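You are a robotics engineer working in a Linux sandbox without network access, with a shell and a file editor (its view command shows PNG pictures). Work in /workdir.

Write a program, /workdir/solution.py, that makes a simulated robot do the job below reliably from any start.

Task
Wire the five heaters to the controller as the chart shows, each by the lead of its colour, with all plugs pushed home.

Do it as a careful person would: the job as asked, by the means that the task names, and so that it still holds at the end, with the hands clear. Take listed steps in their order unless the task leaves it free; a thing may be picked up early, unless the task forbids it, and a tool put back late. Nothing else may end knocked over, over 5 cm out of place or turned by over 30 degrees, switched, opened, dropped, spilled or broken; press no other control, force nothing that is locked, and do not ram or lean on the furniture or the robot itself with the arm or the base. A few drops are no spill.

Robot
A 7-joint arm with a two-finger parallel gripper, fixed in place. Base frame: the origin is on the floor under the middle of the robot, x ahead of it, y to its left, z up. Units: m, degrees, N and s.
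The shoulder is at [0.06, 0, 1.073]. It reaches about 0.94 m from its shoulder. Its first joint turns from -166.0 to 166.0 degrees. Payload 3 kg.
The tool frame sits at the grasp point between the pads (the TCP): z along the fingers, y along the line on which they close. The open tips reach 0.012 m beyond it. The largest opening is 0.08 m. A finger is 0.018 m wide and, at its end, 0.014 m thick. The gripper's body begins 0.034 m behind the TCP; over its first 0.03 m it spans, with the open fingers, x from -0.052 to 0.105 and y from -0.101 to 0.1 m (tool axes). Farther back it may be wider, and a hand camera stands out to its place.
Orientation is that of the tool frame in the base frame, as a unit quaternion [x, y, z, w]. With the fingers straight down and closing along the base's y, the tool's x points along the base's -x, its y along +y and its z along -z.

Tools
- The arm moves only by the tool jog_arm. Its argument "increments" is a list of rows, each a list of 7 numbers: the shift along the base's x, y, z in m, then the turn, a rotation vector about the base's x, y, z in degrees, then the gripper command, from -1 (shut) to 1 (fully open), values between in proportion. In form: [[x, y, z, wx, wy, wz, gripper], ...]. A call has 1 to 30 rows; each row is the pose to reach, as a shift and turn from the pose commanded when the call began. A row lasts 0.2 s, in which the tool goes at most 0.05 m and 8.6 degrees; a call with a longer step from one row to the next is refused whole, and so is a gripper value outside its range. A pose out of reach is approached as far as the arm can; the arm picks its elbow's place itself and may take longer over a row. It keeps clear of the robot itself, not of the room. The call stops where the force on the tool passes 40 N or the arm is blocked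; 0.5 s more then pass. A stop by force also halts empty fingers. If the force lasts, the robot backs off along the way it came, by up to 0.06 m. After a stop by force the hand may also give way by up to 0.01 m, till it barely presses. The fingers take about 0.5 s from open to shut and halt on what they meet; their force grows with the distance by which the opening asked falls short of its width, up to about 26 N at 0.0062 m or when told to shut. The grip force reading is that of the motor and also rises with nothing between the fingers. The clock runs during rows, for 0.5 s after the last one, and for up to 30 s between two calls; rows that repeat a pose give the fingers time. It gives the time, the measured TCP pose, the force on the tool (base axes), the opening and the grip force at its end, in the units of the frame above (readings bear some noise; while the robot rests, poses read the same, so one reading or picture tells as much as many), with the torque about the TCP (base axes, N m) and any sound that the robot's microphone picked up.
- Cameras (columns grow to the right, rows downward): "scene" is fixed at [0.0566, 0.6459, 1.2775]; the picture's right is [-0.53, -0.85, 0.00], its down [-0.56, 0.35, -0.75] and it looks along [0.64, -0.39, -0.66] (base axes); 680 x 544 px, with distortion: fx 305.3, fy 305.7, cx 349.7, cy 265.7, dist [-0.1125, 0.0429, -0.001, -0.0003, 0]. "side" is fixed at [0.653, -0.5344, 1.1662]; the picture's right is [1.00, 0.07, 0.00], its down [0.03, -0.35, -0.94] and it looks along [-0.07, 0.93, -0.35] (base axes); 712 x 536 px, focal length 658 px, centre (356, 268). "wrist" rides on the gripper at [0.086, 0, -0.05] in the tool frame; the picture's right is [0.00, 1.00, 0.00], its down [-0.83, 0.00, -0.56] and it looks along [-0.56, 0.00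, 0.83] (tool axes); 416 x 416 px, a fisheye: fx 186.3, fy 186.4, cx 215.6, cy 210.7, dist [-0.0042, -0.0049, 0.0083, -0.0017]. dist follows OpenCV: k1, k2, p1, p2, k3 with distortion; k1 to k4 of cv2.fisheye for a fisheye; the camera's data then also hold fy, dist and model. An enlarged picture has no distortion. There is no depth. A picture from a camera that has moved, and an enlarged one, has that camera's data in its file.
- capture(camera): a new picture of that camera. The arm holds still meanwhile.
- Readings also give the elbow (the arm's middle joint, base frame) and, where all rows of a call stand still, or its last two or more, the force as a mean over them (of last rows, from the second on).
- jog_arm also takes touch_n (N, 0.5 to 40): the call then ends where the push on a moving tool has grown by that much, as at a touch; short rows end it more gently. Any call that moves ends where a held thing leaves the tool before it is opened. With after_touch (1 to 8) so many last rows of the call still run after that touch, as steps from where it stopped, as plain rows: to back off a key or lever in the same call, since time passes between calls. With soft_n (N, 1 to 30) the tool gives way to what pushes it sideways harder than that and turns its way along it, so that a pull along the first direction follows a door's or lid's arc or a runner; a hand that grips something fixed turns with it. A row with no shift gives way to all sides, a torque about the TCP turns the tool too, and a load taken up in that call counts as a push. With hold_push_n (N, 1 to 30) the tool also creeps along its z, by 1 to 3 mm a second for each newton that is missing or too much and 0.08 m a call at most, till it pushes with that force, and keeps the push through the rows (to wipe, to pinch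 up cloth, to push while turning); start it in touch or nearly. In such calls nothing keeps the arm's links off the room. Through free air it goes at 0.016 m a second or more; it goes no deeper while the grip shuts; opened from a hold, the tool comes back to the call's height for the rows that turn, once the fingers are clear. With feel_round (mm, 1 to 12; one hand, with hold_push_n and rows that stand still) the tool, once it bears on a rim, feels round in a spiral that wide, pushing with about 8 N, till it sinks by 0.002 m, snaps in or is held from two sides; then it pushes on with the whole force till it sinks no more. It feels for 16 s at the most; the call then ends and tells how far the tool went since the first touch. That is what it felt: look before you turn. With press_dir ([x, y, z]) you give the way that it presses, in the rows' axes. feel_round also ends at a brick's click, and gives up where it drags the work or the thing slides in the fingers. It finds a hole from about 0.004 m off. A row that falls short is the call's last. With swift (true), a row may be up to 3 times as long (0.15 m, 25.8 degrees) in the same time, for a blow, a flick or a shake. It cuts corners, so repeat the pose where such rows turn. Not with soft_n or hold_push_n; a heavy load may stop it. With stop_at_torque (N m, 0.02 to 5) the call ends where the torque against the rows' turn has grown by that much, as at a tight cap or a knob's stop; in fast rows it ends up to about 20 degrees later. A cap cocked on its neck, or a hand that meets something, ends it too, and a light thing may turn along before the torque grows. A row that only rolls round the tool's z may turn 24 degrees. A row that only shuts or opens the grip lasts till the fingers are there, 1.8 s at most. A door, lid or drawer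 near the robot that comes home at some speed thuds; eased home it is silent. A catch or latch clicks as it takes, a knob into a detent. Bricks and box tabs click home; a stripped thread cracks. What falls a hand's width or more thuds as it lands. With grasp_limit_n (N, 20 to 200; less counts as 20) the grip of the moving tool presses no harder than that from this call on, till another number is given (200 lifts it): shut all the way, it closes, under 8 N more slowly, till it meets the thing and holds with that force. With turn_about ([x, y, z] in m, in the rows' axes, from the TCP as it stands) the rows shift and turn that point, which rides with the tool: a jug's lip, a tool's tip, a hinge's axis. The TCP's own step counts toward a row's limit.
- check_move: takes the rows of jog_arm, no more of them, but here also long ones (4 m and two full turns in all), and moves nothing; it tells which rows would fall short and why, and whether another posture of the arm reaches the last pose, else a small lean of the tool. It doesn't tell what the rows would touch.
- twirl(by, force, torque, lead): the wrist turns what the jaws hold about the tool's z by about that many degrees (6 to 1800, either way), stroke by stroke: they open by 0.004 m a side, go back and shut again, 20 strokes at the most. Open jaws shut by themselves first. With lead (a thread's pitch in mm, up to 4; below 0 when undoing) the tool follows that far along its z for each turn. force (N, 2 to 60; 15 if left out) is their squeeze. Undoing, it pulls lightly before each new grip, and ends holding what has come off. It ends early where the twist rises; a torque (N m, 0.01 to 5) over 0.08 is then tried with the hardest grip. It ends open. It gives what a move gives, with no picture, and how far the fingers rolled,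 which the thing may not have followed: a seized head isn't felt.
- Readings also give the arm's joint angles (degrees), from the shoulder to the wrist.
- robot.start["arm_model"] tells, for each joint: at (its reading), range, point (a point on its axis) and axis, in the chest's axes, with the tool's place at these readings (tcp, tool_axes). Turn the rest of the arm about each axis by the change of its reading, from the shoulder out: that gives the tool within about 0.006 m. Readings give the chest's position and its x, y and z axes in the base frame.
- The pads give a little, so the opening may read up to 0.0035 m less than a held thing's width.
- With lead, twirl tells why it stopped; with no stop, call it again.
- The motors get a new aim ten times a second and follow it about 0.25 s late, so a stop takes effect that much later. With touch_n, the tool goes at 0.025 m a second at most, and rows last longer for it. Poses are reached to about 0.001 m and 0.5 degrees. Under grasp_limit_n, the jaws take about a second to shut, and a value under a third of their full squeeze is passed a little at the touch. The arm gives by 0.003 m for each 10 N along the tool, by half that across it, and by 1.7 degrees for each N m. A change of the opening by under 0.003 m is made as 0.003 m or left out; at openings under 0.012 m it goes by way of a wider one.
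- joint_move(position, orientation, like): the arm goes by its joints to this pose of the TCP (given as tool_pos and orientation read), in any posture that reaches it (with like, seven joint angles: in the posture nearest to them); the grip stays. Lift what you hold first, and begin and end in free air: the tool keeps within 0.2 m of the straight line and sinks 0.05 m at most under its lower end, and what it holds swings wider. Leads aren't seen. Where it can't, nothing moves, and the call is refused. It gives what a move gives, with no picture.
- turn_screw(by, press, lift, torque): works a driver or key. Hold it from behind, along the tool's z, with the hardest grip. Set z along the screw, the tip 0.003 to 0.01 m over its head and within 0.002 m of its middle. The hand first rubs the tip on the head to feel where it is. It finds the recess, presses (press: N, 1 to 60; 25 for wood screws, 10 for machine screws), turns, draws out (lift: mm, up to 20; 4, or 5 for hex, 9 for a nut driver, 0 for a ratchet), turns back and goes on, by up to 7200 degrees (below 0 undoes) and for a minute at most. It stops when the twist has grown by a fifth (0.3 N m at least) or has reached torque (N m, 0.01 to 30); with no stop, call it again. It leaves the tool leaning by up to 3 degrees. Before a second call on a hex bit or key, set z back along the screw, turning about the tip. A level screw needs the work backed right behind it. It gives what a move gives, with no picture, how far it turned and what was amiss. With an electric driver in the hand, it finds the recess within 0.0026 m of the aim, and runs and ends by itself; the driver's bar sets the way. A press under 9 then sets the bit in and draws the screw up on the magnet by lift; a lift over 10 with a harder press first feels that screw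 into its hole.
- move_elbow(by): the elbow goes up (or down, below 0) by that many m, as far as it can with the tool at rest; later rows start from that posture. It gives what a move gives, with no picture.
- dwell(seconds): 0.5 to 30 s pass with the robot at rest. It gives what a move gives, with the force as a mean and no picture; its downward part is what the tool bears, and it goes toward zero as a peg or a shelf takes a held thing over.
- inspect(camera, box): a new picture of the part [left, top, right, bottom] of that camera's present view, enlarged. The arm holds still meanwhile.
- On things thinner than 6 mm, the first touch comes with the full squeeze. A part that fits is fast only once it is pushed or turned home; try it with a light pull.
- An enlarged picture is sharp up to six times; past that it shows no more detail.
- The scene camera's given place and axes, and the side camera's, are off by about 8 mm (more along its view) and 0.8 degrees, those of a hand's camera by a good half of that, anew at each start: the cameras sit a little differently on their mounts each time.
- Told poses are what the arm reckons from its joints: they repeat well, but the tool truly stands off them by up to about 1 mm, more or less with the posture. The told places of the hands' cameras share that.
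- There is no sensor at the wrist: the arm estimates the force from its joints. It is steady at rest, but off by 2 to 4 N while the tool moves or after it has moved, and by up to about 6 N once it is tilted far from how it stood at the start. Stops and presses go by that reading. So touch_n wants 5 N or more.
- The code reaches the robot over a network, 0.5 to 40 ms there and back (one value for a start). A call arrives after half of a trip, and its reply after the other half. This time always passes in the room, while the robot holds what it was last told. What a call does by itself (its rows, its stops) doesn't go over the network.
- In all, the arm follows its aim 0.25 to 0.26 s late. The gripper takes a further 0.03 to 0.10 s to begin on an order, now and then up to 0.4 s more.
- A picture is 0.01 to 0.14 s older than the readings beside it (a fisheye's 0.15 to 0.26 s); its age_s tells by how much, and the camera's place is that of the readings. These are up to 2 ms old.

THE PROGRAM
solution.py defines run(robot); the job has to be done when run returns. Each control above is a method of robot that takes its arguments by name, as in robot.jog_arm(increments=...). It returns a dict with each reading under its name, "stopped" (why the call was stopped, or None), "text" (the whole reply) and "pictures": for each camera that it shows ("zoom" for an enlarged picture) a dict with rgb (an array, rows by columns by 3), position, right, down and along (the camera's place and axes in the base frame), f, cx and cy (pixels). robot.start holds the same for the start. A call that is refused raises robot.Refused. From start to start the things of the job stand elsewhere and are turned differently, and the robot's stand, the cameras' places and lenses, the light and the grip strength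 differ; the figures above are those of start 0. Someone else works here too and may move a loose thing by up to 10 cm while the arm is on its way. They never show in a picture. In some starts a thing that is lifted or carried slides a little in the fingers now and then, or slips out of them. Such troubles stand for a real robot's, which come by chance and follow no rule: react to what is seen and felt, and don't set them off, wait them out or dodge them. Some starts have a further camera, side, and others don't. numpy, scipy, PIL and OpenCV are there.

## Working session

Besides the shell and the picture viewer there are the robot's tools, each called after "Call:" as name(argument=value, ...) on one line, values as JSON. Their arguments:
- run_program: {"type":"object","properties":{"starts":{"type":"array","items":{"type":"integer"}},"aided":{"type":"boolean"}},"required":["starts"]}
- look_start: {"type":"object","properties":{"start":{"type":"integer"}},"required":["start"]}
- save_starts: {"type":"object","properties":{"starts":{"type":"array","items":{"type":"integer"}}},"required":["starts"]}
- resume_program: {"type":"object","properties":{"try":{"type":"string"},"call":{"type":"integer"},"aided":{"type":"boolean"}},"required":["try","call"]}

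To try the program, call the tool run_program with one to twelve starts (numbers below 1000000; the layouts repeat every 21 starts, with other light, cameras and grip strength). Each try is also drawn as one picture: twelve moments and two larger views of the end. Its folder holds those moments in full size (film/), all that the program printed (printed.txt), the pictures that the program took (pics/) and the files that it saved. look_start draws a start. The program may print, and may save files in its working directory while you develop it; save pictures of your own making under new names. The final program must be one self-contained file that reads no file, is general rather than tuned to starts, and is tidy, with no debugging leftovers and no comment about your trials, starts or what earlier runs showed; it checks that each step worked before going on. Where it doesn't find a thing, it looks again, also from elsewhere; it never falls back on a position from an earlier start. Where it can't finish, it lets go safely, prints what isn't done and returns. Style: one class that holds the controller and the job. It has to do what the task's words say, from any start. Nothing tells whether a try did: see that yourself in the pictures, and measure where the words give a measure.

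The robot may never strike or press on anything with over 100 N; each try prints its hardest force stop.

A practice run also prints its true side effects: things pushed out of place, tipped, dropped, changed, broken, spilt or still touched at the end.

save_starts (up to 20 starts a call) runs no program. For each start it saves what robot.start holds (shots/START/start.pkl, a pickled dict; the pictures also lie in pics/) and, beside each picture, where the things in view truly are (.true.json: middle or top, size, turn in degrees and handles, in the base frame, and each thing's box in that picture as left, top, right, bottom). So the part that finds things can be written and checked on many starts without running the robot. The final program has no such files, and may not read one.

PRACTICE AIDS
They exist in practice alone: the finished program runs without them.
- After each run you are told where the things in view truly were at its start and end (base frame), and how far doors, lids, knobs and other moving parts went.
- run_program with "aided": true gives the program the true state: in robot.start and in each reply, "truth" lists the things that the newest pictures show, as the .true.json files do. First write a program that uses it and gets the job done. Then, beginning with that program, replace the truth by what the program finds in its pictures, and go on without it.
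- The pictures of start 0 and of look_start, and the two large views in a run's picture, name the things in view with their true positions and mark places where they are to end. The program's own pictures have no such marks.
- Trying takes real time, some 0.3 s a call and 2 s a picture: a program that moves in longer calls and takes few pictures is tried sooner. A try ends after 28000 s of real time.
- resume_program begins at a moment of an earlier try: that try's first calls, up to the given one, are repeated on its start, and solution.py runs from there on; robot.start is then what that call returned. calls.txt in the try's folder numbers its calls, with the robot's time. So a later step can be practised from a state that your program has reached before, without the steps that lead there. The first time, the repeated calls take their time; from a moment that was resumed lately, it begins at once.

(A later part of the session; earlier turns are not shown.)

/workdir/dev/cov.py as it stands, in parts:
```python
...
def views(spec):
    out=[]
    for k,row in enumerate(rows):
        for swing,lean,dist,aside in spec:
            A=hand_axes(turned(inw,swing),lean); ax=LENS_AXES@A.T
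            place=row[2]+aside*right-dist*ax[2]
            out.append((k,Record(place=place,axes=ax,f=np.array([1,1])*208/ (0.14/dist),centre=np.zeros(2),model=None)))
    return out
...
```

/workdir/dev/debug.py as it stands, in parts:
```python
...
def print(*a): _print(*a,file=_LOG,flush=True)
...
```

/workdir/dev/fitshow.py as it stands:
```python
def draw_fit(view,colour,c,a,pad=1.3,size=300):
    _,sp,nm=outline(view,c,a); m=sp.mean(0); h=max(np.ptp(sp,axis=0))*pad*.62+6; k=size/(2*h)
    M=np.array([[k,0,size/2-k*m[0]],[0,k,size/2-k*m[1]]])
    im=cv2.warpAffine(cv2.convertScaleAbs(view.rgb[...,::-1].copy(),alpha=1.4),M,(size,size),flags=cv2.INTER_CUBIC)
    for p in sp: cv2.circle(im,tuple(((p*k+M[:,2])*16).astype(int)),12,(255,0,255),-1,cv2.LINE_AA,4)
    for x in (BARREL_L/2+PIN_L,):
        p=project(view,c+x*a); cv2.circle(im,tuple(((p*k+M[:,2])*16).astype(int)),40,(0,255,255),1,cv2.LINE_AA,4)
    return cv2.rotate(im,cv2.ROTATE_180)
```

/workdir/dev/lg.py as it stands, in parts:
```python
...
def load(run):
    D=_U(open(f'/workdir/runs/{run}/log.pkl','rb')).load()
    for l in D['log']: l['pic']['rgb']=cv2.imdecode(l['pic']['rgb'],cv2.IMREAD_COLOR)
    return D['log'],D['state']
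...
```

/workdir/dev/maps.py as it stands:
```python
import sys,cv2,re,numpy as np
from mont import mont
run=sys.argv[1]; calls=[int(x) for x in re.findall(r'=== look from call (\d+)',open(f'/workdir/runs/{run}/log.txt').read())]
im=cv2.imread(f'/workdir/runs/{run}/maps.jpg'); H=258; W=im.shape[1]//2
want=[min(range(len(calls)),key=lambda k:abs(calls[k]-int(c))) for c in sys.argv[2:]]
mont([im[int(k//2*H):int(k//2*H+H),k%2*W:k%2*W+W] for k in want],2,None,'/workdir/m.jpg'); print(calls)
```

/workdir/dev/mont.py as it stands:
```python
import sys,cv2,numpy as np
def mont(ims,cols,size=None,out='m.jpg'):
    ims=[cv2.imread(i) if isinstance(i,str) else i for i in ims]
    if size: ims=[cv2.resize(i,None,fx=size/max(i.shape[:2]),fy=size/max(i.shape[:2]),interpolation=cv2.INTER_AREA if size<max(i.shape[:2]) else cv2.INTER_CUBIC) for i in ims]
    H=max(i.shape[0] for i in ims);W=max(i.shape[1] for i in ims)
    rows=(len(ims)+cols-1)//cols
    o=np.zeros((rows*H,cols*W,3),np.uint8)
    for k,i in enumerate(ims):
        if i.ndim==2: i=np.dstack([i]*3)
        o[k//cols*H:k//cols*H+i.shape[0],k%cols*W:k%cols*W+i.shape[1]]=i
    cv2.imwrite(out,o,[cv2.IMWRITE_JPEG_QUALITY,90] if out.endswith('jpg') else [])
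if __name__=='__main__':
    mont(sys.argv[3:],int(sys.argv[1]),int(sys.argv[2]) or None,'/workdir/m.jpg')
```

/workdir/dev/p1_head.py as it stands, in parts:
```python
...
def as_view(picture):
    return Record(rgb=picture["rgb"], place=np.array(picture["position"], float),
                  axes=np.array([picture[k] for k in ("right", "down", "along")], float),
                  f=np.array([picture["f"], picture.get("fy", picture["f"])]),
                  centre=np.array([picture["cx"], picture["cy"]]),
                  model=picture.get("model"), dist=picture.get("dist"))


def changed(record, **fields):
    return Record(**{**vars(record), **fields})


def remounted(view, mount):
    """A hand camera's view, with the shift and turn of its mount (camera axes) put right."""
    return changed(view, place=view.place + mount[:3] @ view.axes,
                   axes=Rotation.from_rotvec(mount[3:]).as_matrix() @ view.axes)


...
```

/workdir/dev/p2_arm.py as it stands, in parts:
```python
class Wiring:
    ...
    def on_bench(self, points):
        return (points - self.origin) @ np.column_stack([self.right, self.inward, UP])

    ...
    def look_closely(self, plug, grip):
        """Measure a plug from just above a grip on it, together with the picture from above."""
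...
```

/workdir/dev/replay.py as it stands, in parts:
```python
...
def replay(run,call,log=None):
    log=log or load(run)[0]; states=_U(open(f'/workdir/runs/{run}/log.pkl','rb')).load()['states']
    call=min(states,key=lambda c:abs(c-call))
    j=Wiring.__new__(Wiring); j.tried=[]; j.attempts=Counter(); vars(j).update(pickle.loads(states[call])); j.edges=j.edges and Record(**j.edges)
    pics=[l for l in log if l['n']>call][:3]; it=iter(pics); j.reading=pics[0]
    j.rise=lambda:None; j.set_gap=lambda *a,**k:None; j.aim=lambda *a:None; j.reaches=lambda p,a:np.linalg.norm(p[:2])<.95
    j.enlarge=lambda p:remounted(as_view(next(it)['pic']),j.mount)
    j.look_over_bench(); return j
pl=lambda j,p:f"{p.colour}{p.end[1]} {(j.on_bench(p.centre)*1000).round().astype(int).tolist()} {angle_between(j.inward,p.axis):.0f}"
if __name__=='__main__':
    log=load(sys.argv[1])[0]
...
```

```bash
cd /workdir; cat dev/lg.py; cat > dev/lw.py <<'E'
import sys,re,glob; sys.path.insert(0,'/workdir')
from dev.lg import *
import numpy as np
from scipy.spatial.transform import Rotation
for run in sys.argv[1:]:
    log=load(run)[0]; pics={l['n']:l for l in log}
    L=open(f'/workdir/runs/{run}/log.txt').read().split('\n')
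    for i,l in enumerate(L):
        if l.startswith('shift') and 'lengthwise' in l:
            c=L[i-1].split(); n=int(c[1]); R=Rotation.from_quat(pics[n]['orientation']).as_matrix()
            g=[float(re.search(r' g([\d.]+)',x).group(1)) for x in L[i+1:i+6] if x.startswith('   #')]
            p=re.search(r'p\[(.*?)\]',L[i+2]).group(1)
            tr=[x for x in L[i+1:i+9] if x.startswith('Trying')]
            print(run[4:],n,c[2],re.search(r'at \[(.*?)\]',L[i-1]).group(1),'yaw',l.split('] ')[1].split()[0],'lean',round(np.degrees(np.arccos(-R[2,2]))),'tcp',p,g[2:],'FAIL '+tr[0][14:40] if tr else '')
E
python dev/lw.py 014_start14 014_start15 014_start5 014_start9 015_start13 015_start14 015_start15 015_start18 015_start5 015_start9 | awk '{print}' | cut -c1-170
```

```text
import pickle,cv2,numpy as np,glob
from dev.mont import mont
np.set_printoptions(precision=4, suppress=True, linewidth=200)
class _U(pickle.Unpickler):
    def find_class(s,m,n):
        try: return super().find_class(m,n)
        except Exception: return type(n,(),{})
def load(run):
    D=_U(open(f'/workdir/runs/{run}/log.pkl','rb')).load()
    for l in D['log']: l['pic']['rgb']=cv2.imdecode(l['pic']['rgb'],cv2.IMREAD_COLOR)
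    return D['log'],D['state']
def show(l,gain=1.3,txt=None):
    im=cv2.convertScaleAbs(cv2.rotate(l['pic']['rgb'][...,::-1].copy(),cv2.ROTATE_180) if l['pic']['rgb'].shape[0]==l['pic']['rgb'].shape[1] else l['pic']['rgb'][...,::-1].copy(),alpha=gain)
    cv2.putText(im,txt or f"{l['n']} {l['tag']}",(4,18),0,0.6,(255,0,255),2); return im
start14 51 yellow 369.9 -16.4   8.4 yaw -87 lean 27 tcp 369.4, -24.0, 21.4 [0.0311, 0.0311, 0.0311] 
start14 77 green -40.5 -62.9   8.2 yaw 90 lean 5 tcp -40.1, -64.4, 23.9 [0.0311, 0.0311, 0.0311] 
start14 104 yellow -178.3  -53.6    8.2 yaw 93 lean 5 tcp -178.5, -54.7, 23.7 [0.0311, 0.0311, 0.0311] 
start14 137 green 521.5 -57.5   9.6 yaw -96 lean 31 tcp 519.6, -64.4, 22.5 [0.0311, 0.0311, 0.0311] 
start14 449 yellow  383.6 -146.9    9.2 yaw -80 lean 5 tcp 383.4, -148.5, 24.2 [0.0311, 0.0311, 0.0311] FAIL the arm fell short.
start15 61 black -36.7 -54.2  15.5 yaw 62 lean 22 tcp -38.5, -60.4, 30.1 [0.0, 0.0423] FAIL the fingers did not take h
start15 81 yellow 371.1 -87.7   9.5 yaw -122 lean 5 tcp 369.8, -88.6, 24.5 [0.0309, 0.0309, 0.0309] 
start15 106 yellow -180.4  -42.7    7.7 yaw 92 lean 5 tcp -180.5, -43.5, 24.0 [0.0307, 0.0307, 0.0307] 
start15 132 green 518.7 -54.5   9.4 yaw -82 lean 5 tcp 517.7, -56.0, 24.5 [0.0307, 0.0307, 0.0307] 
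start5 52 green -87.7 -24.8   7.4 yaw 92 lean 22 tcp -86.9, -30.1, 23.6 [0.0307, 0.0307, 0.0307] 
start5 80 green 476.2 -21.4   9.  yaw -90 lean 22 tcp 476.6, -27.5, 23.0 [0.0307, 0.0307, 0.0307] 
start5 359 yellow  438.7 -103.7    9.  yaw -88 lean 5 tcp 438.7, -105.5, 24.9 [0.0307, 0.0307, 0.0307] 
start5 444 green  -35.  -133.1    6.3 yaw 51 lean 5 tcp -33.8, -134.9, 32.5 [0.0424] FAIL something is under the fin
start5 532 green  -38.3 -135.4    7.7 yaw 56 lean 5 tcp -38.3, -135.8, 28.1 [0.042] FAIL something is under the fin
start9 50 red 313.5 -22.8   8.6 yaw -79 lean 31 tcp 314.9, -29.6, 23.3 [0.0308, 0.0308, 0.0308] 
start9 75 green -45.4 -43.4   8.2 yaw 84 lean 22 tcp -46.3, -49.3, 23.4 [0.0308, 0.0308, 0.0308] 
start9 100 yellow 378.1 -99.1   7.3 yaw -91 lean 5 tcp 378.0, -100.0, 23.4 [0.0308, 0.0308, 0.0308] 
start9 126 yellow -173.1  -80.8    7.2 yaw 91 lean 5 tcp -173.8, -81.7, 23.8 [0.0308, 0.0308, 0.0308] 
start9 153 green 523.4 -64.4   8.3 yaw -96 lean 5 tcp 522.4, -65.9, 24.7 [0.0308, 0.0308, 0.0308] 
start9 429 green  -45.7 -145.3    7.9 yaw 83 lean 5 tcp -45.2, -146.4, 23.6 [0.0308, 0.0308, 0.0308] FAIL the arm fell short.
start13 97 yellow 467.  -10.3   7.3 yaw -94 lean 32 tcp 465.3, -21.2, 19.0 [0.0307, 0.0307, 0.0307] 
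start13 149 black  14.8 -29.8   8.4 yaw 78 lean 22 tcp 13.0, -34.4, 22.9 [0.0307, 0.0307, 0.0307] 
start13 219 green -88.9 -54.4   7.4 yaw 94 lean 5 tcp -88.6, -55.7, 23.1 [0.0307, 0.0307, 0.0307] 
start13 289 yellow  -94.1 -100.3    8.5 yaw 103 lean 5 tcp -93.9, -101.8, 23.0 [0.0307, 0.0307, 0.0307] 
start13 359 green 466.9 -61.7   8.7 yaw -85 lean 5 tcp 465.6, -61.8, 24.0 [0.0307, 0.0307, 0.0307] 
start14 123 green -40.7 -47.5  12.  yaw 85 lean 22 tcp -39.6, -53.0, 25.8 [0.0311, 0.0311, 0.0311] 
start14 245 yellow 367.2 -26.8   7.8 yaw -87 lean 22 tcp 368.8, -33.4, 21.3 [0.0, 0.0422] FAIL the fingers did not take h
start14 278 black  527.6 -148.    10.7 yaw -99 lean 5 tcp 527.3, -149.1, 23.8 [0.0311, 0.0311, 0.0311] 
start14 330 black  478.3 -144.1    7.9 yaw -97 lean 5 tcp 477.5, -144.9, 24.7 [0.0311, 0.0311, 0.0311] 
start14 411 black  468.2 -211.2    6.8 yaw -103 lean 5 tcp 467.9, -211.9, 24.1 [0.0311, 0.0311, 0.0311] 
start14 480 black  498.2 -205.1    7.4 yaw -105 lean 5 tcp 498.2, -205.7, 24.0 [0.0311, 0.0311, 0.0311] 
start14 549 black  428.5 -205.2    8.8 yaw -103 lean 5 tcp 429.4, -206.4, 24.8 [0.0311, 0.0311, 0.0311] 
start14 651 green 448.6 -79.1   8.1 yaw -83 lean 5 tcp 448.4, -80.3, 25.0 [0.0311, 0.0311, 0.0311] 
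start15 117 yellow 371.1 -87.    9.7 yaw -122 lean 5 tcp 369.2, -87.4, 24.5 [0.0309, 0.0307, 0.0309] 
start15 187 green 519.1 -53.7   8.8 yaw -85 lean 5 tcp 517.7, -54.5, 25.4 [0.0307, 0.0307, 0.0307] 
start15 293 yellow -170.6  -42.6    8.4 yaw 92 lean 5 tcp -172.4, -42.9, 25.4 [0.0307, 0.0307, 0.0307] 
start15 311 green -26.1 -45.2   8.3 yaw 53 lean 32 tcp -29.3, -51.4, 22.7 [0.0307, 0.0307, 0.0307] 
start15 716 blue -182.1 -124.8   10.  yaw 100 lean 22 tcp -179.4, -130.6, 24.7 [0.0307, 0.0307, 0.0307] 
start18 98 black -150.8  -73.8   29.8 yaw 95 lean 5 tcp -149.9, -74.0, 22.1 [0.0, 0.0417] FAIL the fingers did not take h
start18 113 black -149.1  -74.9   31.5 yaw 98 lean 5 tcp -148.4, -76.7, 21.8 [0.0, 0.0416] FAIL the fingers did not take h
start18 146 black  405.9 -185.8    8.6 yaw -100 lean 5 tcp 404.5, -186.4, 24.4 [0.0309, 0.0309, 0.0309] 
start18 192 black  408.9 -186.2    8.9 yaw -92 lean 5 tcp 408.1, -187.0, 24.5 [0.0309, 0.0309, 0.0309] 
start18 268 green -45.4 -20.7   8.5 yaw 88 lean 27 tcp -44.3, -25.9, 24.4 [0.0, 0.0421] FAIL the fingers did not take h
start18 283 green -55.7 -16.3   9.1 yaw 73 lean 32 tcp -60.4, -26.5, 19.6 [0.0308, 0.0308, 0.0308] 
start18 456 yellow 373.9 -22.7   8.5 yaw -73 lean 32 tcp 377.0, -30.5, 20.5 [0.0309, 0.0309, 0.0309] 
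start18 527 green 501.2 -90.6   9.1 yaw -94 lean 22 tcp 498.5, -91.0, 24.7 [0.0311, 0.0309, 0.0309] 
start5 134 green -87.8 -24.9   7.3 yaw 92 lean 22 tcp -86.5, -30.5, 23.5 [0.0307, 0.0307, 0.0307] 
start5 278 yellow  435.9 -104.9    7.8 yaw -93 lean 5 tcp 436.1, -106.4, 24.0 [0.0307, 0.0307, 0.0307] 
start5 314 yellow  439.8 -163.2    7.7 yaw -104 lean 5 tcp 439.9, -163.7, 23.8 [0.0307, 0.0307, 0.0307] 
start5 350 black  428.5 -224.6    7.2 yaw -77 lean 5 tcp 429.0, -225.6, 23.5 [0.0307, 0.0307, 0.0307] 
start5 421 green 481.5 -13.8   9.4 yaw -92 lean 27 tcp 480.9, -20.1, 25.0 [0.0307, 0.0307, 0.0307] 
start9 97 red 313.9 -22.7   8.4 yaw -80 lean 27 tcp 314.3, -29.7, 24.3 [0.0308, 0.0308, 0.0308] 
start9 142 green -45.1 -44.3   9.3 yaw 82 lean 22 tcp -47.9, -49.7, 24.8 [0.0308, 0.0308, 0.0308] 
start9 264 yellow  400.4 -101.6    7.7 yaw -99 lean 5 tcp 400.4, -102.4, 24.3 [0.0308, 0.0308, 0.0308] 
start9 346 green 522.6 -65.2   8.3 yaw -102 lean 5 tcp 521.8, -65.5, 24.6 [0.0308, 0.0308, 0.0308] 
```

```bash
cd /workdir; cat > dev/brief.sh <<'E'
#!/bin/bash
grep -v '^   #' /workdir/runs/$1/log.txt | grep -E '===|choose|Trying|shift|close' | sed -E -e 's/ next .*//' -e "s/[(),']//g" -e 's/choose |shift_plug |cost | sleeve True|Trying again: |the //g' -e 's/close [0-9]+ [a-z]+ at//' -e 's/shift [0-9]+ [a-z]+[01] .* -> [a-z]+[01]/->/' -e 's/ +/ /g' -e 's/\.[0-9]( |\])/\1/g' | cut -c1-90 | awk '/===/{printf "\n%s ", $5; next}{printf "| %s ", $0}' | grep -vE "${2:-^$}" | cut -c1-200
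E
chmod +x dev/brief.sh; dev/brief.sh 015_start18; python dev/maps.py 015_start18 36 95 110 200 265 400 560 600
```

```text
36 | plug_in blue 1 barrel 0.12 |  [ 473 -198 7] yaw -88 pitch -0 sup [0.88 0.96] 
62 | plug_in red 1 barrel 0.12 |  [ 346 -189. 7. ] yaw -91 pitch -0 sup [0.86 0.92] 
89 | black 0 lengthwise 0.66 |  [-150 -73 29] yaw 95 pitch 0 sup [0.41 0.83] | -> [-151 -175 7] 75 | fingers did not take hold. 
104 | black 0 lengthwise 0.66 |  [-149 -74 31] yaw 97 pitch 4 sup [0.42 0.78] | -> [-149 -175 7] 78 | fingers did not take hold. 
119 | black 1 barrel 0.12 |  [ 407 -138. 6] yaw -98 pitch 0 sup [0.84 0.84] | -> [407 -185 7] -98 
137 | black 1 lengthwise 0.71 |  [ 405 -185 8] yaw -100 pitch 1 sup [0.49 0.92] | -> [406 -145 7] -100 
155 | black 0 lengthwise 0.71 |  [-146 -68. 23. ] yaw 80 pitch 0 sup [0.39 0.84] | black plug is not where it was seen. 
165 | black 1 barrel 0.12 |  [ 410 -146 6] yaw -91 pitch 0 sup [0.78 0.84] | -> [410 -185 7] -91 
183 | black 1 lengthwise 0.6 |  [ 408 -186 8] yaw -92 pitch 2 sup [0.46 0 ] | -> [409 -145 7] -92 
201 | black 0 cable 7.44 | -> [-156 -175 7] 80 
217 | black 0 cable 3.78 | -> [-112 -155 7] 55 
233 | plug_in black 0 barrel 0.12 |  [-110 -149 7] yaw 45 pitch -1 sup [0.64 0.91] 
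259 | green 0 lengthwise 1.7 |  [-45 -20 8] yaw 87 pitch 3 sup [0.97 0.71] | -> [-45 -145 7] 88 | fingers did not take hold. 
274 | green 0 lengthwise 2.92 |  [-55 -16 9] yaw 73 pitch -3 sup [0.95 0.69] | -> [-56 -155 7] 73 
292 | plug_in green 0 barrel 0.12 |  [ -57 -151 7] yaw 76 pitch -1 sup [0.84 0.75] 
318 | plug_in blue 0 barrel 0.28 |  [ -76 -210. 7. ] yaw 92 pitch -0 sup [0.88 0.59] 
344 | plug_in yellow 0 barrel 0.12 |  [-198 -138. 7] yaw 100 pitch -1 sup [0.74 0.89] 
370 | plug_in red 0 barrel 0.12 |  [-147 -218 7] yaw 129 pitch -1 sup [0.88 0.95] 
396 | black 1 barrel 0.12 |  [ 320 -113 7] yaw -77 pitch -0 sup [0.64 0 ] | -> [400 -135 7] -77 
414 | black 1 cable 3.7 | -> [401 -175 7] -95 
430 | yellow 1 cable 6.9 | -> [448 -135 7] -60 | lead was caught or lost on way. 
447 | yellow 1 lengthwise 2.56 |  [373 -22 8] yaw -72 pitch -0 sup [0.97 0.83] | -> [414 -135 7] -73 
465 | plug_in yellow 1 barrel 0.12 |  [ 416 -131 7] yaw -83 pitch -0 sup [0.87 0 ] 
491 | plug_in black 1 barrel 0.12 |  [ 393 -164 7. ] yaw -113 pitch -0 sup [0.56 0.85] 
517 | green 1 lengthwise 1.92 |  [501 -90 9] yaw -93 pitch 4 sup [0.95 0.83] | -> [501 -135 7] -94 
536 | plug_in green 1 barrel 0.12 |  [ 504 -134 6] yaw -103 pitch -0 sup [0.79 0.86] | green plug did not go home. 
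596 | plug_in green 1 barrel 0.12 |  [ 506 -134 5] yaw -71 pitch 2 sup [0.65 0 ] | green plug sits askew in fingers. 
631 | green 1 barrel 0.12 |  [ 508 -131 4] yaw -60 pitch 3 sup [0.53 0.76] | -> [528 -165 7] -61 
649 | green 1 barrel 0.12 |  [ 527 -166 6. ] yaw -59 pitch 0 sup [0.66 0.67] | -> [507 -135 7] -59 
667 | plug_in green 1 barrel 0.12 |  [ 524 -131 6] yaw -52 pitch -0 sup [0.57 0.76] 
[36, 62, 89, 104, 119, 137, 155, 165, 183, 201, 217, 233, 259, 274, 292, 318, 344, 370, 396, 414, 430, 447, 465, 491, 517, 536, 596, 631, 649, 667]
```

View /workdir/m.jpg

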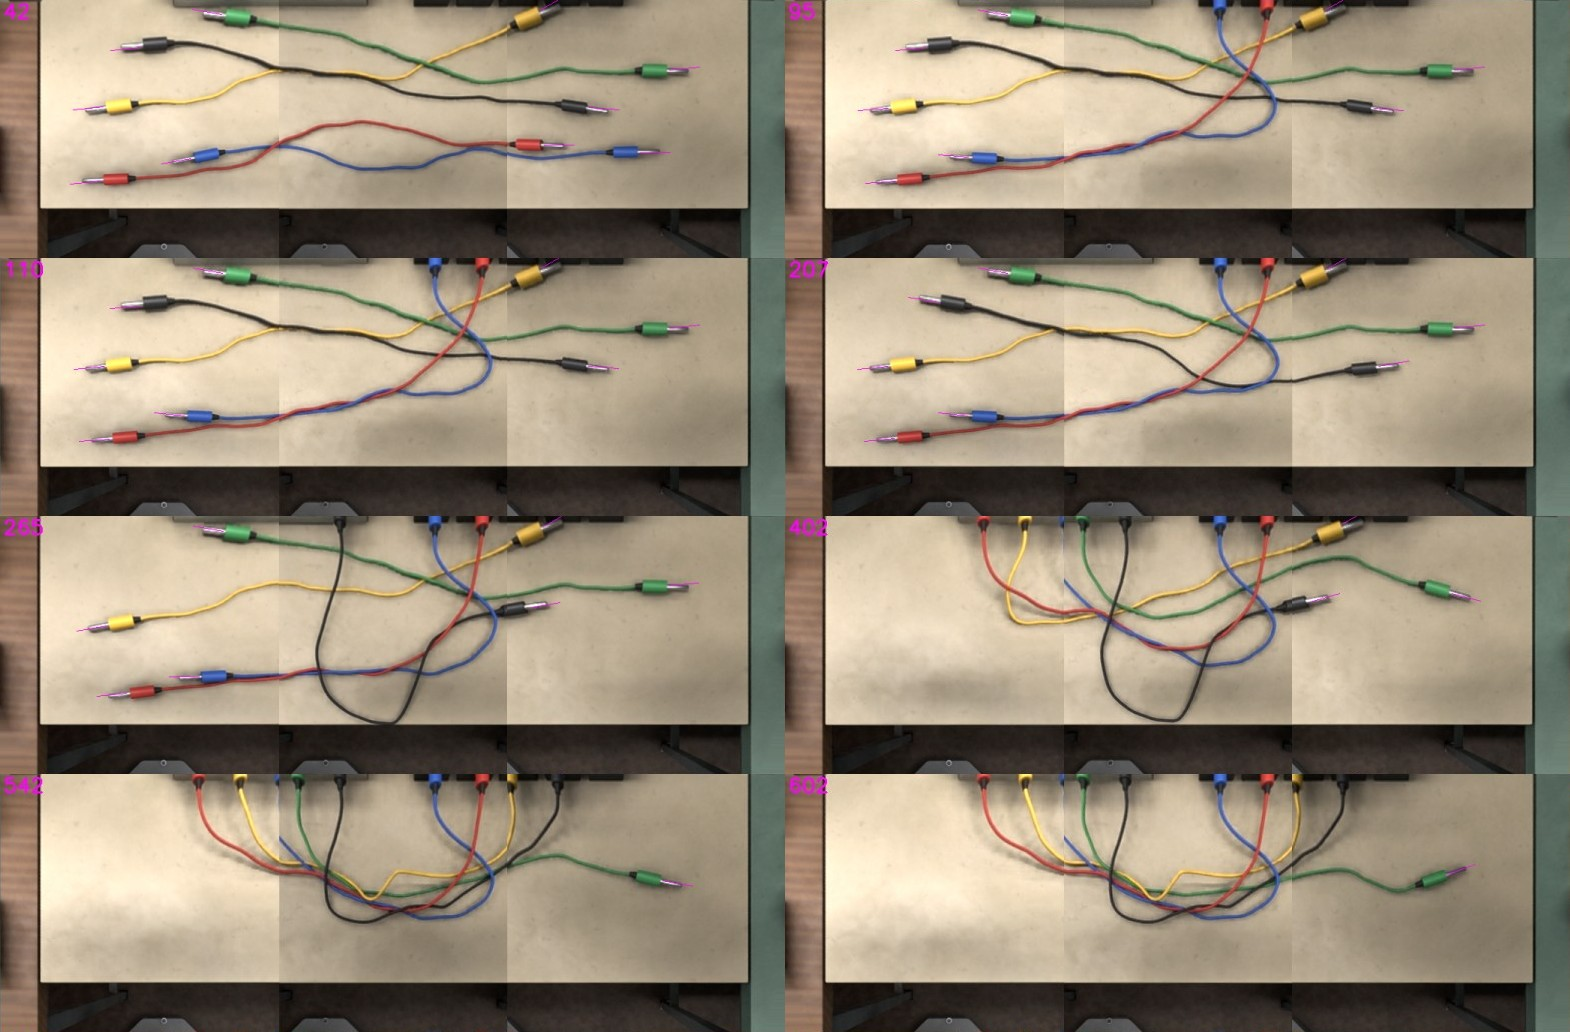

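```bash
cd /workdir; awk '/look from call 536/,/look from call 631/' runs/015_start18/log.txt | sed -e 's/ q\[[^]]*\]//' -e "s/'stops so far[^']*',* *//" | cut -c1-190 | sed -n '6,75p'
```

```text
choose ('plug_in', ('green', 1), 'barrel') cost 0.12 next [('green', 1)]
   #544 t971.1 d[640.9, 57.9, -153.8] w[-3, -35, -97]  p[501.3, -135.2, 80.6] F[1, -1, 0] g0.028 
close 545 green at [ 504.1 -134.8    6.5] yaw -103.1 pitch -0.2 sup [0.79 0.86] sleeve True
grip 546 green1 [504, -135, 7] -103 gap 0.028 cost 0.12 up 8.5
   #547 t972.6 d[-0.1, 1.0, -41.5] w[0, 0, -3]  p[500.8, -134.3, 39.9] F[0, -1, 1] g0.028 
   #548 t974.9 d[0.4, 0.2, -24.8] w[0, 0, 0] {'touch_n': 6} p[501.8, -134.1, 15.7] F[2, -2, 3] g0.028 
   #549 t976.2 d[0.0, 0.0, 0.0] w[0, 0, 0]  p[501.6, -134.2, 15.6] F[0, -3, 3] g0.0139 
   #550 t979.2 d[0.0, 0.0, 62.4] w[0, 0, 0] {'touch_n': 14} p[501.5, -134.0, 76.9] F[0, -1, 0] g0.0139 
   #551 t983.0 d[-82.8, -11.0, 1.1] w[3, 32, 101] {'touch_n': 14} p[418.4, -145.4, 78.3] F[-1, 0, 0] g0.014 
held 553 green tool [2.  0.1 8.1] pitch 66.9 yaw -0.4 sup [0.87] sleeve True
   #554 t989.8 d[28.4, 63.0, -47.3] w[20, -20, 1] {'touch_n': 14} p[447.5, -82.4, 31.1] F[1, -1, 0] g0.014 
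socket 555 [-0.2  0.  -0. ] lean 23.1
   #556 t991.4 d[-0.8, 23.4, 7.1] w[0, 0, 0] {'touch_n': 14} p[446.2, -59.0, 38.1] F[2, 0, -1] g0.014 
   #557 t992.3 d[0.5, 5.9, 0.1] w[0, 0, 0] {'touch_n': 14} p[446.9, -53.0, 37.5] F[2, 0, 0] g0.014 
   #558 t994.4 d[-0.2, 15.9, 0.7] w[0, 0, 0] {'touch_n': 6} p[446.7, -37.0, 38.3] F[2, -1, -2] g0.0139 
touch 558 10.3 [446.7 -37.   38.3]
   #559 t997.2 d[0.0, 0.0, 0.0] w[0, 0, 0] {'hold_push_n': 8, 'feel_round': 4} p[447.3, -28.0, 38.0] F[1, -1, 0] g0.0139 ['stopped in row 3: it sank and bears again, or is held from two side
felt 559 19.4 [447.3 -28.   38. ]
   #560 t999.1 d[0.0, 23.6, 0.0] w[0, 0, 0] {'touch_n': 26} p[447.4, -27.4, 37.7] F[-1, -3, 2] g0.0139 ["stopped in row 7: the force on the tool changed by as much as was asked; the commande
push 560 20.0 0
   #561 t1001.2 d[0.0, 23.0, 0.0] w[0, 0, 0] {'touch_n': 30} p[447.4, -26.7, 37.6] F[-1, -3, 1] g0.0139 ["stopped in row 8: the force on the tool changed by as much as was asked; the command
push 561 20.6 0
   #562 t1004.9 d[0.0, 22.4, 0.0] w[0, 0, 0] {'touch_n': 34} p[447.2, -12.1, 36.3] F[-5, -5, 2] g0.014 ["stopped in row 15: the force on the tool changed by as much as was asked; the command
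push 562 35.2 0
   #563 t1008.3 d[0.0, -72.9, 0.0] w[0, 0, 0] {'touch_n': 38} p[447.3, -84.2, 37.9] F[0, 0, 0] g0.014 
   #564 t1010.5 d[0.0, 0.0, 40.1] w[0, 0, 0] {'touch_n': 14} p[447.3, -84.1, 77.8] F[1, 0, -1] g0.014 
   #565 t1013.6 d[-28.6, -60.9, 0.2] w[-20, 20, -1] {'touch_n': 14} p[418.5, -145.2, 78.0] F[0, 0, 0] g0.014 
held 567 green tool [ 8.  -0.1  4.1] pitch 66.3 yaw 0.1 sup [0.9] sleeve True
   #568 t1019.9 d[28.1, 70.2, -48.2] w[20, -20, 0] {'touch_n': 14} p[447.4, -74.9, 30.3] F[1, 0, -1] g0.014 
socket 569 [-0.2  0.   0.1] lean 23.7
   #570 t1021.4 d[-0.8, 22.9, 6.8] w[0, 0, 0] {'touch_n': 14} p[445.9, -52.2, 37.0] F[1, 0, 0] g0.014 
   #571 t1022.3 d[0.7, 6.2, 0.1] w[0, 0, 0] {'touch_n': 14} p[446.7, -45.9, 37.0] F[1, 0, 0] g0.014 
   #572 t1024.4 d[-0.1, 15.9, 0.1] w[0, 0, 0] {'touch_n': 6} p[446.7, -30.6, 36.4] F[0, 0, -1] g0.014 
touch 572 9.8 [446.7 -30.6  36.4]
   #573 t1027.2 d[0.0, 0.0, 0.0] w[0, 0, 0] {'hold_push_n': 8, 'feel_round': 4} p[446.7, -20.9, 36.6] F[1, 0, 0] g0.014 ['stopped in row 3: it sank and bears again, or is held from two sides
felt 573 19.4 [446.7 -20.9  36.6]
   #574 t1030.0 d[0.0, 23.6, 0.0] w[0, 0, 0] {'touch_n': 26} p[447.0, -12.0, 36.5] F[-1, -1, -1] g0.014 ["stopped in row 11: the force on the tool changed by as much as was asked; the comman
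push 574 28.4 0
   #575 t1031.7 d[0.0, 14.6, 0.0] w[0, 0, 0] {'touch_n': 30} p[447.1, -12.0, 36.5] F[-5, -5, 1] g0.014 ["stopped in row 6: the force on the tool changed by as much as was asked; the commande
push 575 28.3 0
   #576 t1033.3 d[0.0, 14.7, 0.0] w[0, 0, 0] {'touch_n': 34} p[447.2, -11.9, 36.7] F[-6, -7, 2] g0.014 ['stopped in row 6: the force on the tool passed its limit at 44 N (the readings are fr
push 576 28.4 0
   #577 t1036.7 d[0.0, -73.1, 0.0] w[0, 0, 0] {'touch_n': 38} p[447.1, -83.8, 36.1] F[1, 0, 0] g0.014 []
   #578 t1038.9 d[0.0, 0.0, 41.9] w[0, 0, 0] {'touch_n': 14} p[447.7, -84.4, 77.5] F[2, 0, -1] g0.014 []
   #579 t1042.1 d[-29.0, -60.6, 0.5] w[-21, 19, 0] {'touch_n': 14} p[419.0, -144.8, 78.7] F[-1, 0, 1] g0.014 []
held 581 green tool [ 7.9 -0.3  4.9] pitch 70.1 yaw 0.4 sup [0.91] sleeve True
   #582 t1048.3 d[27.7, 70.0, -48.2] w[17, -18, 0] {'touch_n': 14} p[446.6, -74.9, 30.2] F[0, -1, 0] g0.014 []
socket 583 [-0.3  0.  -0.5] lean 19.9
   #584 t1049.8 d[-0.4, 23.0, 6.6] w[0, 0, 0] {'touch_n': 14} p[445.9, -51.6, 35.7] F[1, 1, 0] g0.014 []
   #585 t1050.8 d[0.4, 5.8, 1.1] w[0, 0, 0] {'touch_n': 14} p[446.4, -45.8, 37.6] F[1, 1, 0] g0.014 []
   #586 t1052.7 d[-0.1, 15.9, -0.8] w[0, 0, 0] {'touch_n': 6} p[446.5, -35.1, 37.2] F[0, -1, 0] g0.0139 ["stopped in row 7: the force on the tool changed by as much as was asked; the command
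touch 586 5.1 [446.5 -35.1  37.2]
   #587 t1058.9 d[0.0, 0.0, 0.0] w[0, 0, 0] {'hold_push_n': 8, 'feel_round': 4} p[446.5, -21.4, 38.4] F[1, 1, 0] g0.0139 ['stopped in row 3: it sank and bears again, or is held from two side
felt 587 18.6 [446.5 -21.4  38.4]
   #588 t1060.9 d[0.0, 24.4, 0.0] w[0, 0, 0] {'touch_n': 26} p[446.2, -17.1, 38.5] F[2, 5, 0] g0.0139 ["stopped in row 8: the force on the tool changed by as much as was asked; the commanded
push 588 23.0 0
   #589 t1063.0 d[0.0, 20.0, 0.0] w[0, 0, 0] {'touch_n': 30} p[447.1, -14.2, 38.2] F[-4, -5, 2] g0.0139 ['stopped in row 8: the force on the tool passed its limit at 40 N (the readings are f
push 589 25.9 0
   #590 t1064.2 d[0.0, 17.1, 0.0] w[0, 0, 0] {'touch_n': 34} p[447.2, -13.9, 38.1] F[-2, -7, 0] g0.014 ['stopped in row 4: the force on the tool passed its limit at 46 N (the readings are fr
push 590 26.2 0
   #591 t1067.6 d[-0.0, -71.1, 0.0] w[0, 0, 0] {'touch_n': 38} p[447.6, -84.6, 37.1] F[1, 0, 0] g0.014 []
Trying again: the green plug did not go home.
   #592 t1069.7 d[0.0, 0.0, 40.9] w[0, 0, 0] {'touch_n': 14} p[448.1, -84.9, 78.4] F[0, 1, 0] g0.014 []
   #593 t1073.2 d[53.5, -49.3, 0.0] w[-1, -4, -104] {'touch_n': 14} p[501.1, -133.5, 78.1] F[-1, -1, 0] g0.014 []
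   #594 t1077.2 d[0.0, 0.0, -62.5] w[0, 0, 0] {'touch_n': 6} p[501.3, -133.4, 16.9] F[1, 0, 1] g0.014 ["stopped in row 16: the force on the tool changed by as much as was asked; the commande
   #595 t1078.9 d[0.0, 0.0, 0.0] w[0, 0, 0]  p[501.8, -134.0, 16.8] F[1, -1, 0] g0.028 []
   #596 t1085.1 d[0.0, 0.0, 143.2] w[0, 0, 0] {'touch_n': 9} p[501.2, -134.6, 159.9] F[-1, -2, 0] g0.028 []
=== look from call 596 seated 9
   #597 t1089.0 d[-34.4, -58.2, 74.6] w[4, 35, 101]  p[467.5, -192.0, 234.3] F[0, 0, 1] g0.0799 []
   #599 t1091.8 d[-304.1, -0.8, 0.2] w[0, 0, 0]  p[162.4, -193.1, 234.7] F[1, 0, 0] g0.0799 []
```

```bash
cd /workdir; cat > dev/cl.py <<'E'
"""cl.py RUN:CALL ...: redo close looks"""
import sys,time,pickle; sys.path.insert(0,'/workdir')
a=sys.argv; sys.argv=a[:1]; __n=__name__; __name__='x'
exec(open('/workdir/dev/replay.py').read()); exec(open('/workdir/dev/fitshow.py').read())
import re
logs={}
def redo(run,n):
    if run not in logs: logs[run]=(load(run)[0],_U(open(f'/workdir/runs/{run}/log.pkl','rb')).load())
    log,D=logs[run]; call=max(c for c in D['states'] if c<n)
    j=replay(run,call,log); old=[x for x in D['notes'] if x[1]==n and x[0]=='close'][0]
    plug=min((p for p in j.scene.plugs if p.colour==old[2]),key=lambda p:np.linalg.norm(p.centre-old[3]))
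    pic=[l for l in log if l['n']==n][0]; j.enlarge=lambda p:remounted(as_view(pic['pic']),j.mount); j.move=lambda *a,**k:None
    out={}; j.note=lambda k,*a:out.update(r=a)
    try: j.look_closely(plug,Record(gap=0,tcp=np.zeros(3),axes=None)); ok=True
    except Trouble: ok=False
    return j,old,out['r'],ok
if __n=='__main__':
    ims=[]
    for x in a[1:]:
        run,n=x.split(':'); j,old,(col,views,c,ax,sup),ok=redo(run,int(n))
        print(x,col,(j.on_bench(c)*1000).round(1),np.round(sup,2),ok,'old',(j.on_bench(old[3])*1000).round(1))
        sh=changed(views[0],rgb=np.repeat(views[0].shares[col][...,None]*180,3,2).astype(np.uint8))
        ims+=[draw_fit(views[0],col,c,ax,2.4,260),draw_fit(sh,col,c,ax,2.4,260),draw_fit(views[1],col,c,ax,2.4,260)]
    mont(ims,6,None,'/workdir/m.jpg')
E
python dev/cl.py 015_start18:98 015_start18:164 015_start18:146 015_start15:97 015_start15:231 015_start14:278 015_start15:293 015_start18:500
```

```text
015_start18:98 black [-150.8  -73.8   29.8] [0.41 0.83] True old [-150.8  -73.8   29.8]
015_start18:164 black [-146.2  -68.    23. ] [0.39 0.84] False old [-146.2  -68.    23. ]
015_start18:146 black [ 405.9 -185.8    8.6] [0.49 0.92] True old [ 405.9 -185.8    8.6]
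015_start15:97 black [-37.2 -57.3  18. ] [0.38 0.7 ] False old [-37.2 -57.3  18. ]
015_start15:231 black [-36.1 -65.4  22.3] [0.33 0.77] False old [-36.1 -65.4  22.3]
015_start14:278 black [ 527.6 -148.    10.7] [0.49 0.88] True old [ 527.6 -148.    10.7]
015_start15:293 yellow [-170.6  -42.6    8.4] [0.44 0.57] True old [-170.6  -42.6    8.4]
015_start18:500 black [ 393.2 -164.2    7. ] [0.56 0.85] True old [ 393.2 -164.2    7. ]
```

View /workdir/m.jpg

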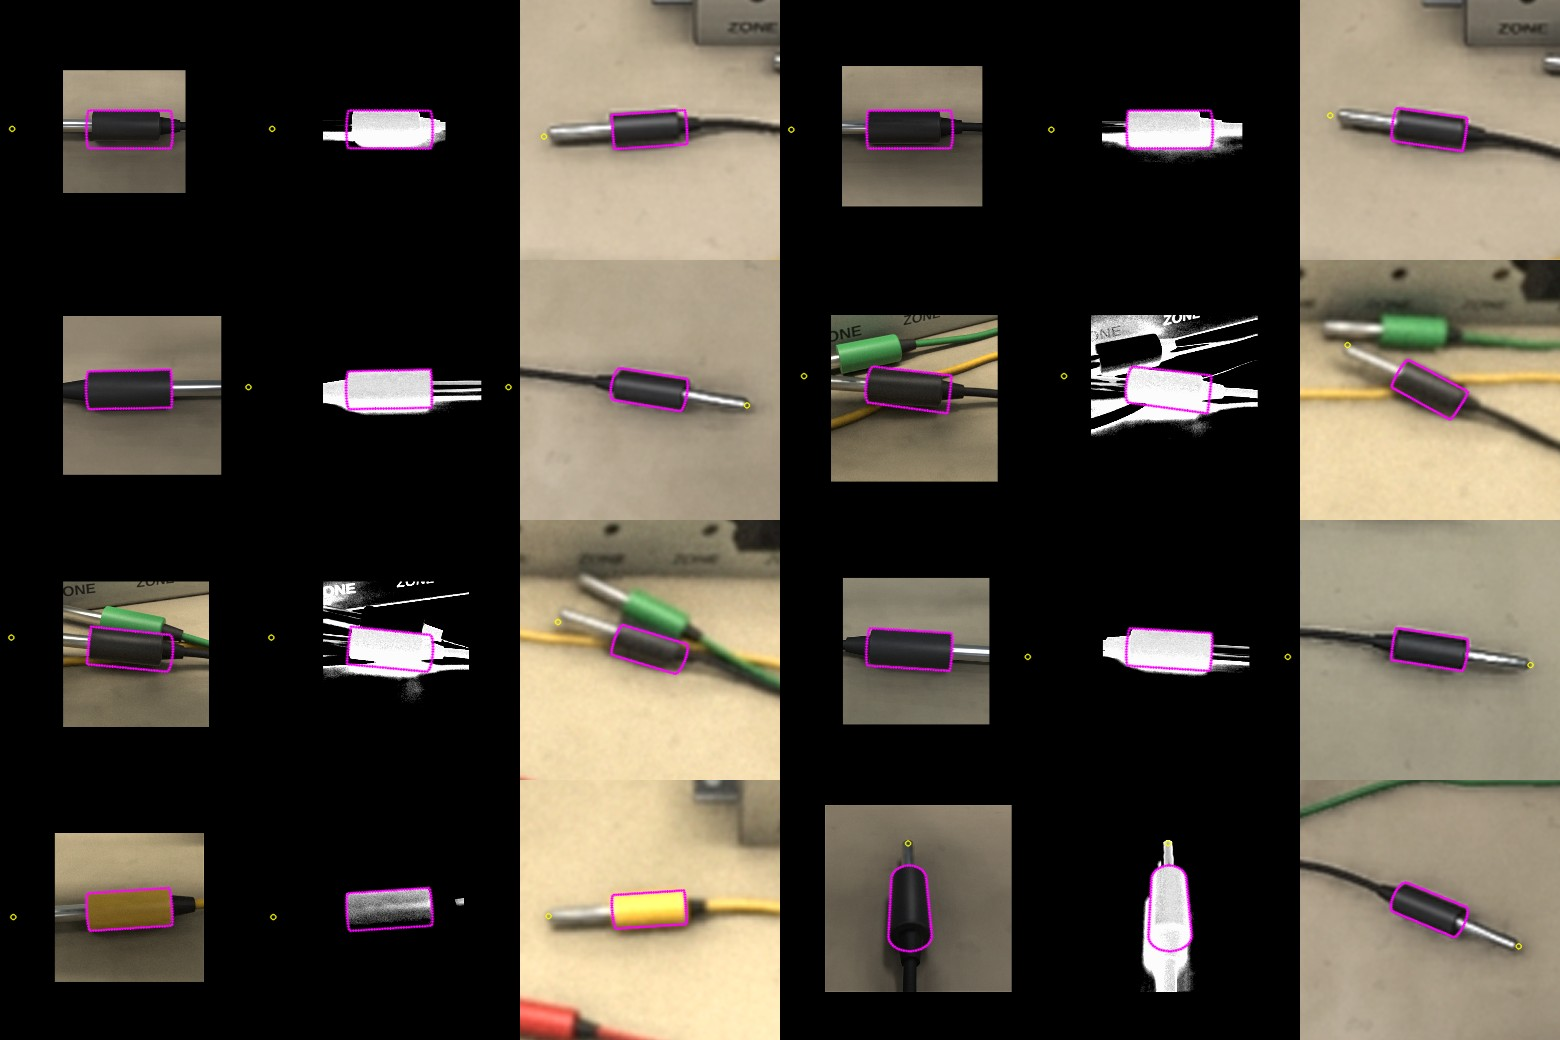

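```bash
cd /workdir; cat > dev/mkset.py <<'E'
import sys; a=sys.argv[1:]; sys.argv=sys.argv[:1]; __name__='x'
exec(open('/workdir/dev/replay.py').read())
for run in a:
    log=load(run)[0]; D=_U(open(f'/workdir/runs/{run}/log.pkl','rb')).load(); S=[]
    for old in D['notes']:
        if old[0]!='close': continue
        n=old[1]; j=replay(run,max(c for c in D['states'] if c<n),log)
        ps=[p for p in j.scene.plugs if p.colour==old[2]]
        if not ps: continue
        plug=min(ps,key=lambda p:np.linalg.norm(p.centre-old[3]))
        pic=[l for l in log if l['n']==n][0]
        above=min(j.scene.views.items(),key=lambda v:abs(v[0]-j.on_bench(plug.centre)[0]))[1]
        S.append(dict(run=run,n=n,plug=vars(plug),near=vars(remounted(as_view(pic['pic']),j.mount)),above=vars(above),old=old,st={k:getattr(j,k) for k in('origin','right','inward','ground')}))
    pickle.dump(S,open(f'/tmp/set_{run}.pkl','wb'))
E
(python dev/mkset.py 015_start13 015_start14 015_start15 014_start15 & python dev/mkset.py 015_start18 015_start5 015_start9 014_start5; wait); ls -la /tmp/set_*; dev/brief.sh 015_start5; dev/brief.sh 015_start9 'plug_in.*sup \[[^]]*\] $'
```

```text
-rw-r--r-- 1 agent agent 17673128 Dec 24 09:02 /tmp/set_014_start15.pkl
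-rw-r--r-- 1 agent agent 20791818 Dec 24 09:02 /tmp/set_014_start5.pkl
-rw-r--r-- 1 agent agent 15593986 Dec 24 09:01 /tmp/set_015_start13.pkl
-rw-r--r-- 1 agent agent 23910542 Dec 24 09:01 /tmp/set_015_start14.pkl
-rw-r--r-- 1 agent agent 19752283 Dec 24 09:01 /tmp/set_015_start15.pkl
-rw-r--r-- 1 agent agent 27029331 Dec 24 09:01 /tmp/set_015_start18.pkl
-rw-r--r-- 1 agent agent 20791854 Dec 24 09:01 /tmp/set_015_start5.pkl
-rw-r--r-- 1 agent agent 15593985 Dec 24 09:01 /tmp/set_015_start9.pkl
36 | plug_in blue 1 barrel 0.12 |  [ 498 -180 7] yaw -87 pitch -1 sup [0.82 0.91] 
63 | plug_in black 0 barrel 0.12 |  [-184 -193 6] yaw 88 pitch 0 sup [0.76 0.91] 
89 | plug_in red 1 barrel 0.12 |  [ 374 -168. 7] yaw -92 pitch -1 sup [0.81 0.87] 
115 | plug_in yellow 1 barrel 0.12 |  [ 438. -103 7] yaw -89 pitch -2 sup [0.73 0.71] | there is no grip on yellow plug. 
125 | green 0 lengthwise 1.42 |  [-87 -24 7] yaw 91 pitch 1 sup [0.97 0.66] | -> [-48 -145 7] 92 
143 | plug_in green 0 barrel 0.28 |  [ -53 -147 7] yaw 104 pitch -1 sup [0.64 0.81] 
170 | plug_in yellow 1 barrel 0.12 |  [ 437 -103 7] yaw -89 pitch -0 sup [0 0.81] | there is no grip on yellow plug. 
180 | yellow 1 barrel 0.12 |  [ 437 -103 7] yaw -89 pitch -0 sup [0.72 0.75] | there is no grip on yellow plug. 
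190 | plug_in blue 0 barrel 0.12 |  [ -75. -244 7] yaw 94 pitch -0 sup [0.82 0 ] 
216 | plug_in yellow 0 barrel 0.12 |  [-130. -108 7] yaw 90 pitch -1 sup [0.58 0.73] 
242 | plug_in red 0 barrel 0.12 |  [-186 -148 6. ] yaw 84 pitch 1 sup [0.88 0.96] 
269 | yellow 1 lengthwise 0.74 |  [ 435 -104 7] yaw -93 pitch -0 sup [1. 0.76] | -> [416 -135 7] -93 
287 | yellow 1 barrel 0.12 |  [ 417 -133 8] yaw -102 pitch -0 sup [0.65 0.75] | -> [438 -165 7] -102 
305 | yellow 1 lengthwise 0.79 |  [ 439 -163 7] yaw -103 pitch -0 sup [0.99 0.79] | -> [400 -165 7] -104 
323 | black 1 barrel 0.12 |  [ 389 -211 7] yaw -78 pitch -1 sup [0.85 0.85] | -> [429 -225 7] -79 
341 | black 1 lengthwise 0.77 |  [ 428 -224 7] yaw -76 pitch -0 sup [0.55 0.91] | -> [469 -225 7] -77 
359 | plug_in yellow 1 barrel 0.12 |  [ 405 -163 7] yaw -124 pitch -1 sup [0.65 0.65] 
386 | plug_in black 1 barrel 0.12 |  [ 470 -225. 7] yaw -76 pitch -1 sup [0.85 0.88] 
412 | green 1 lengthwise 1.74 |  [481 -13 9] yaw -91 pitch 1 sup [0.91 0 ] | -> [481 -135 7] -92 
430 | plug_in green 1 barrel 0.12 |  [ 484 -135 6] yaw -92 pitch 1 sup [0.63 0.76] 

88 | red 1 lengthwise 1.67 |  [313 -22 8] yaw -80 pitch 3 sup [0.99 0.63] | -> [314 -135 7] -80 
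133 | green 0 lengthwise 1.55 |  [-45 -44 9] yaw 82 pitch -4 sup [0.89 0.64] | -> [-25 -165 7] 82 
255 | yellow 1 lengthwise 0.86 |  [ 400 -101 7] yaw -99 pitch 0 sup [0.89 0.88] | -> [380 -135 7] -99 
273 | plug_in yellow 1 barrel 0.12 |  [ 389 -136 13] yaw -119 pitch -26 sup [0.44 0.75] sleeve False | yellow plug is not where it was seen. 
337 | green 1 lengthwise 1.17 |  [522 -65 8] yaw -102 pitch 1 sup [0.94 0.64] | -> [523 -135 7] -102 
```

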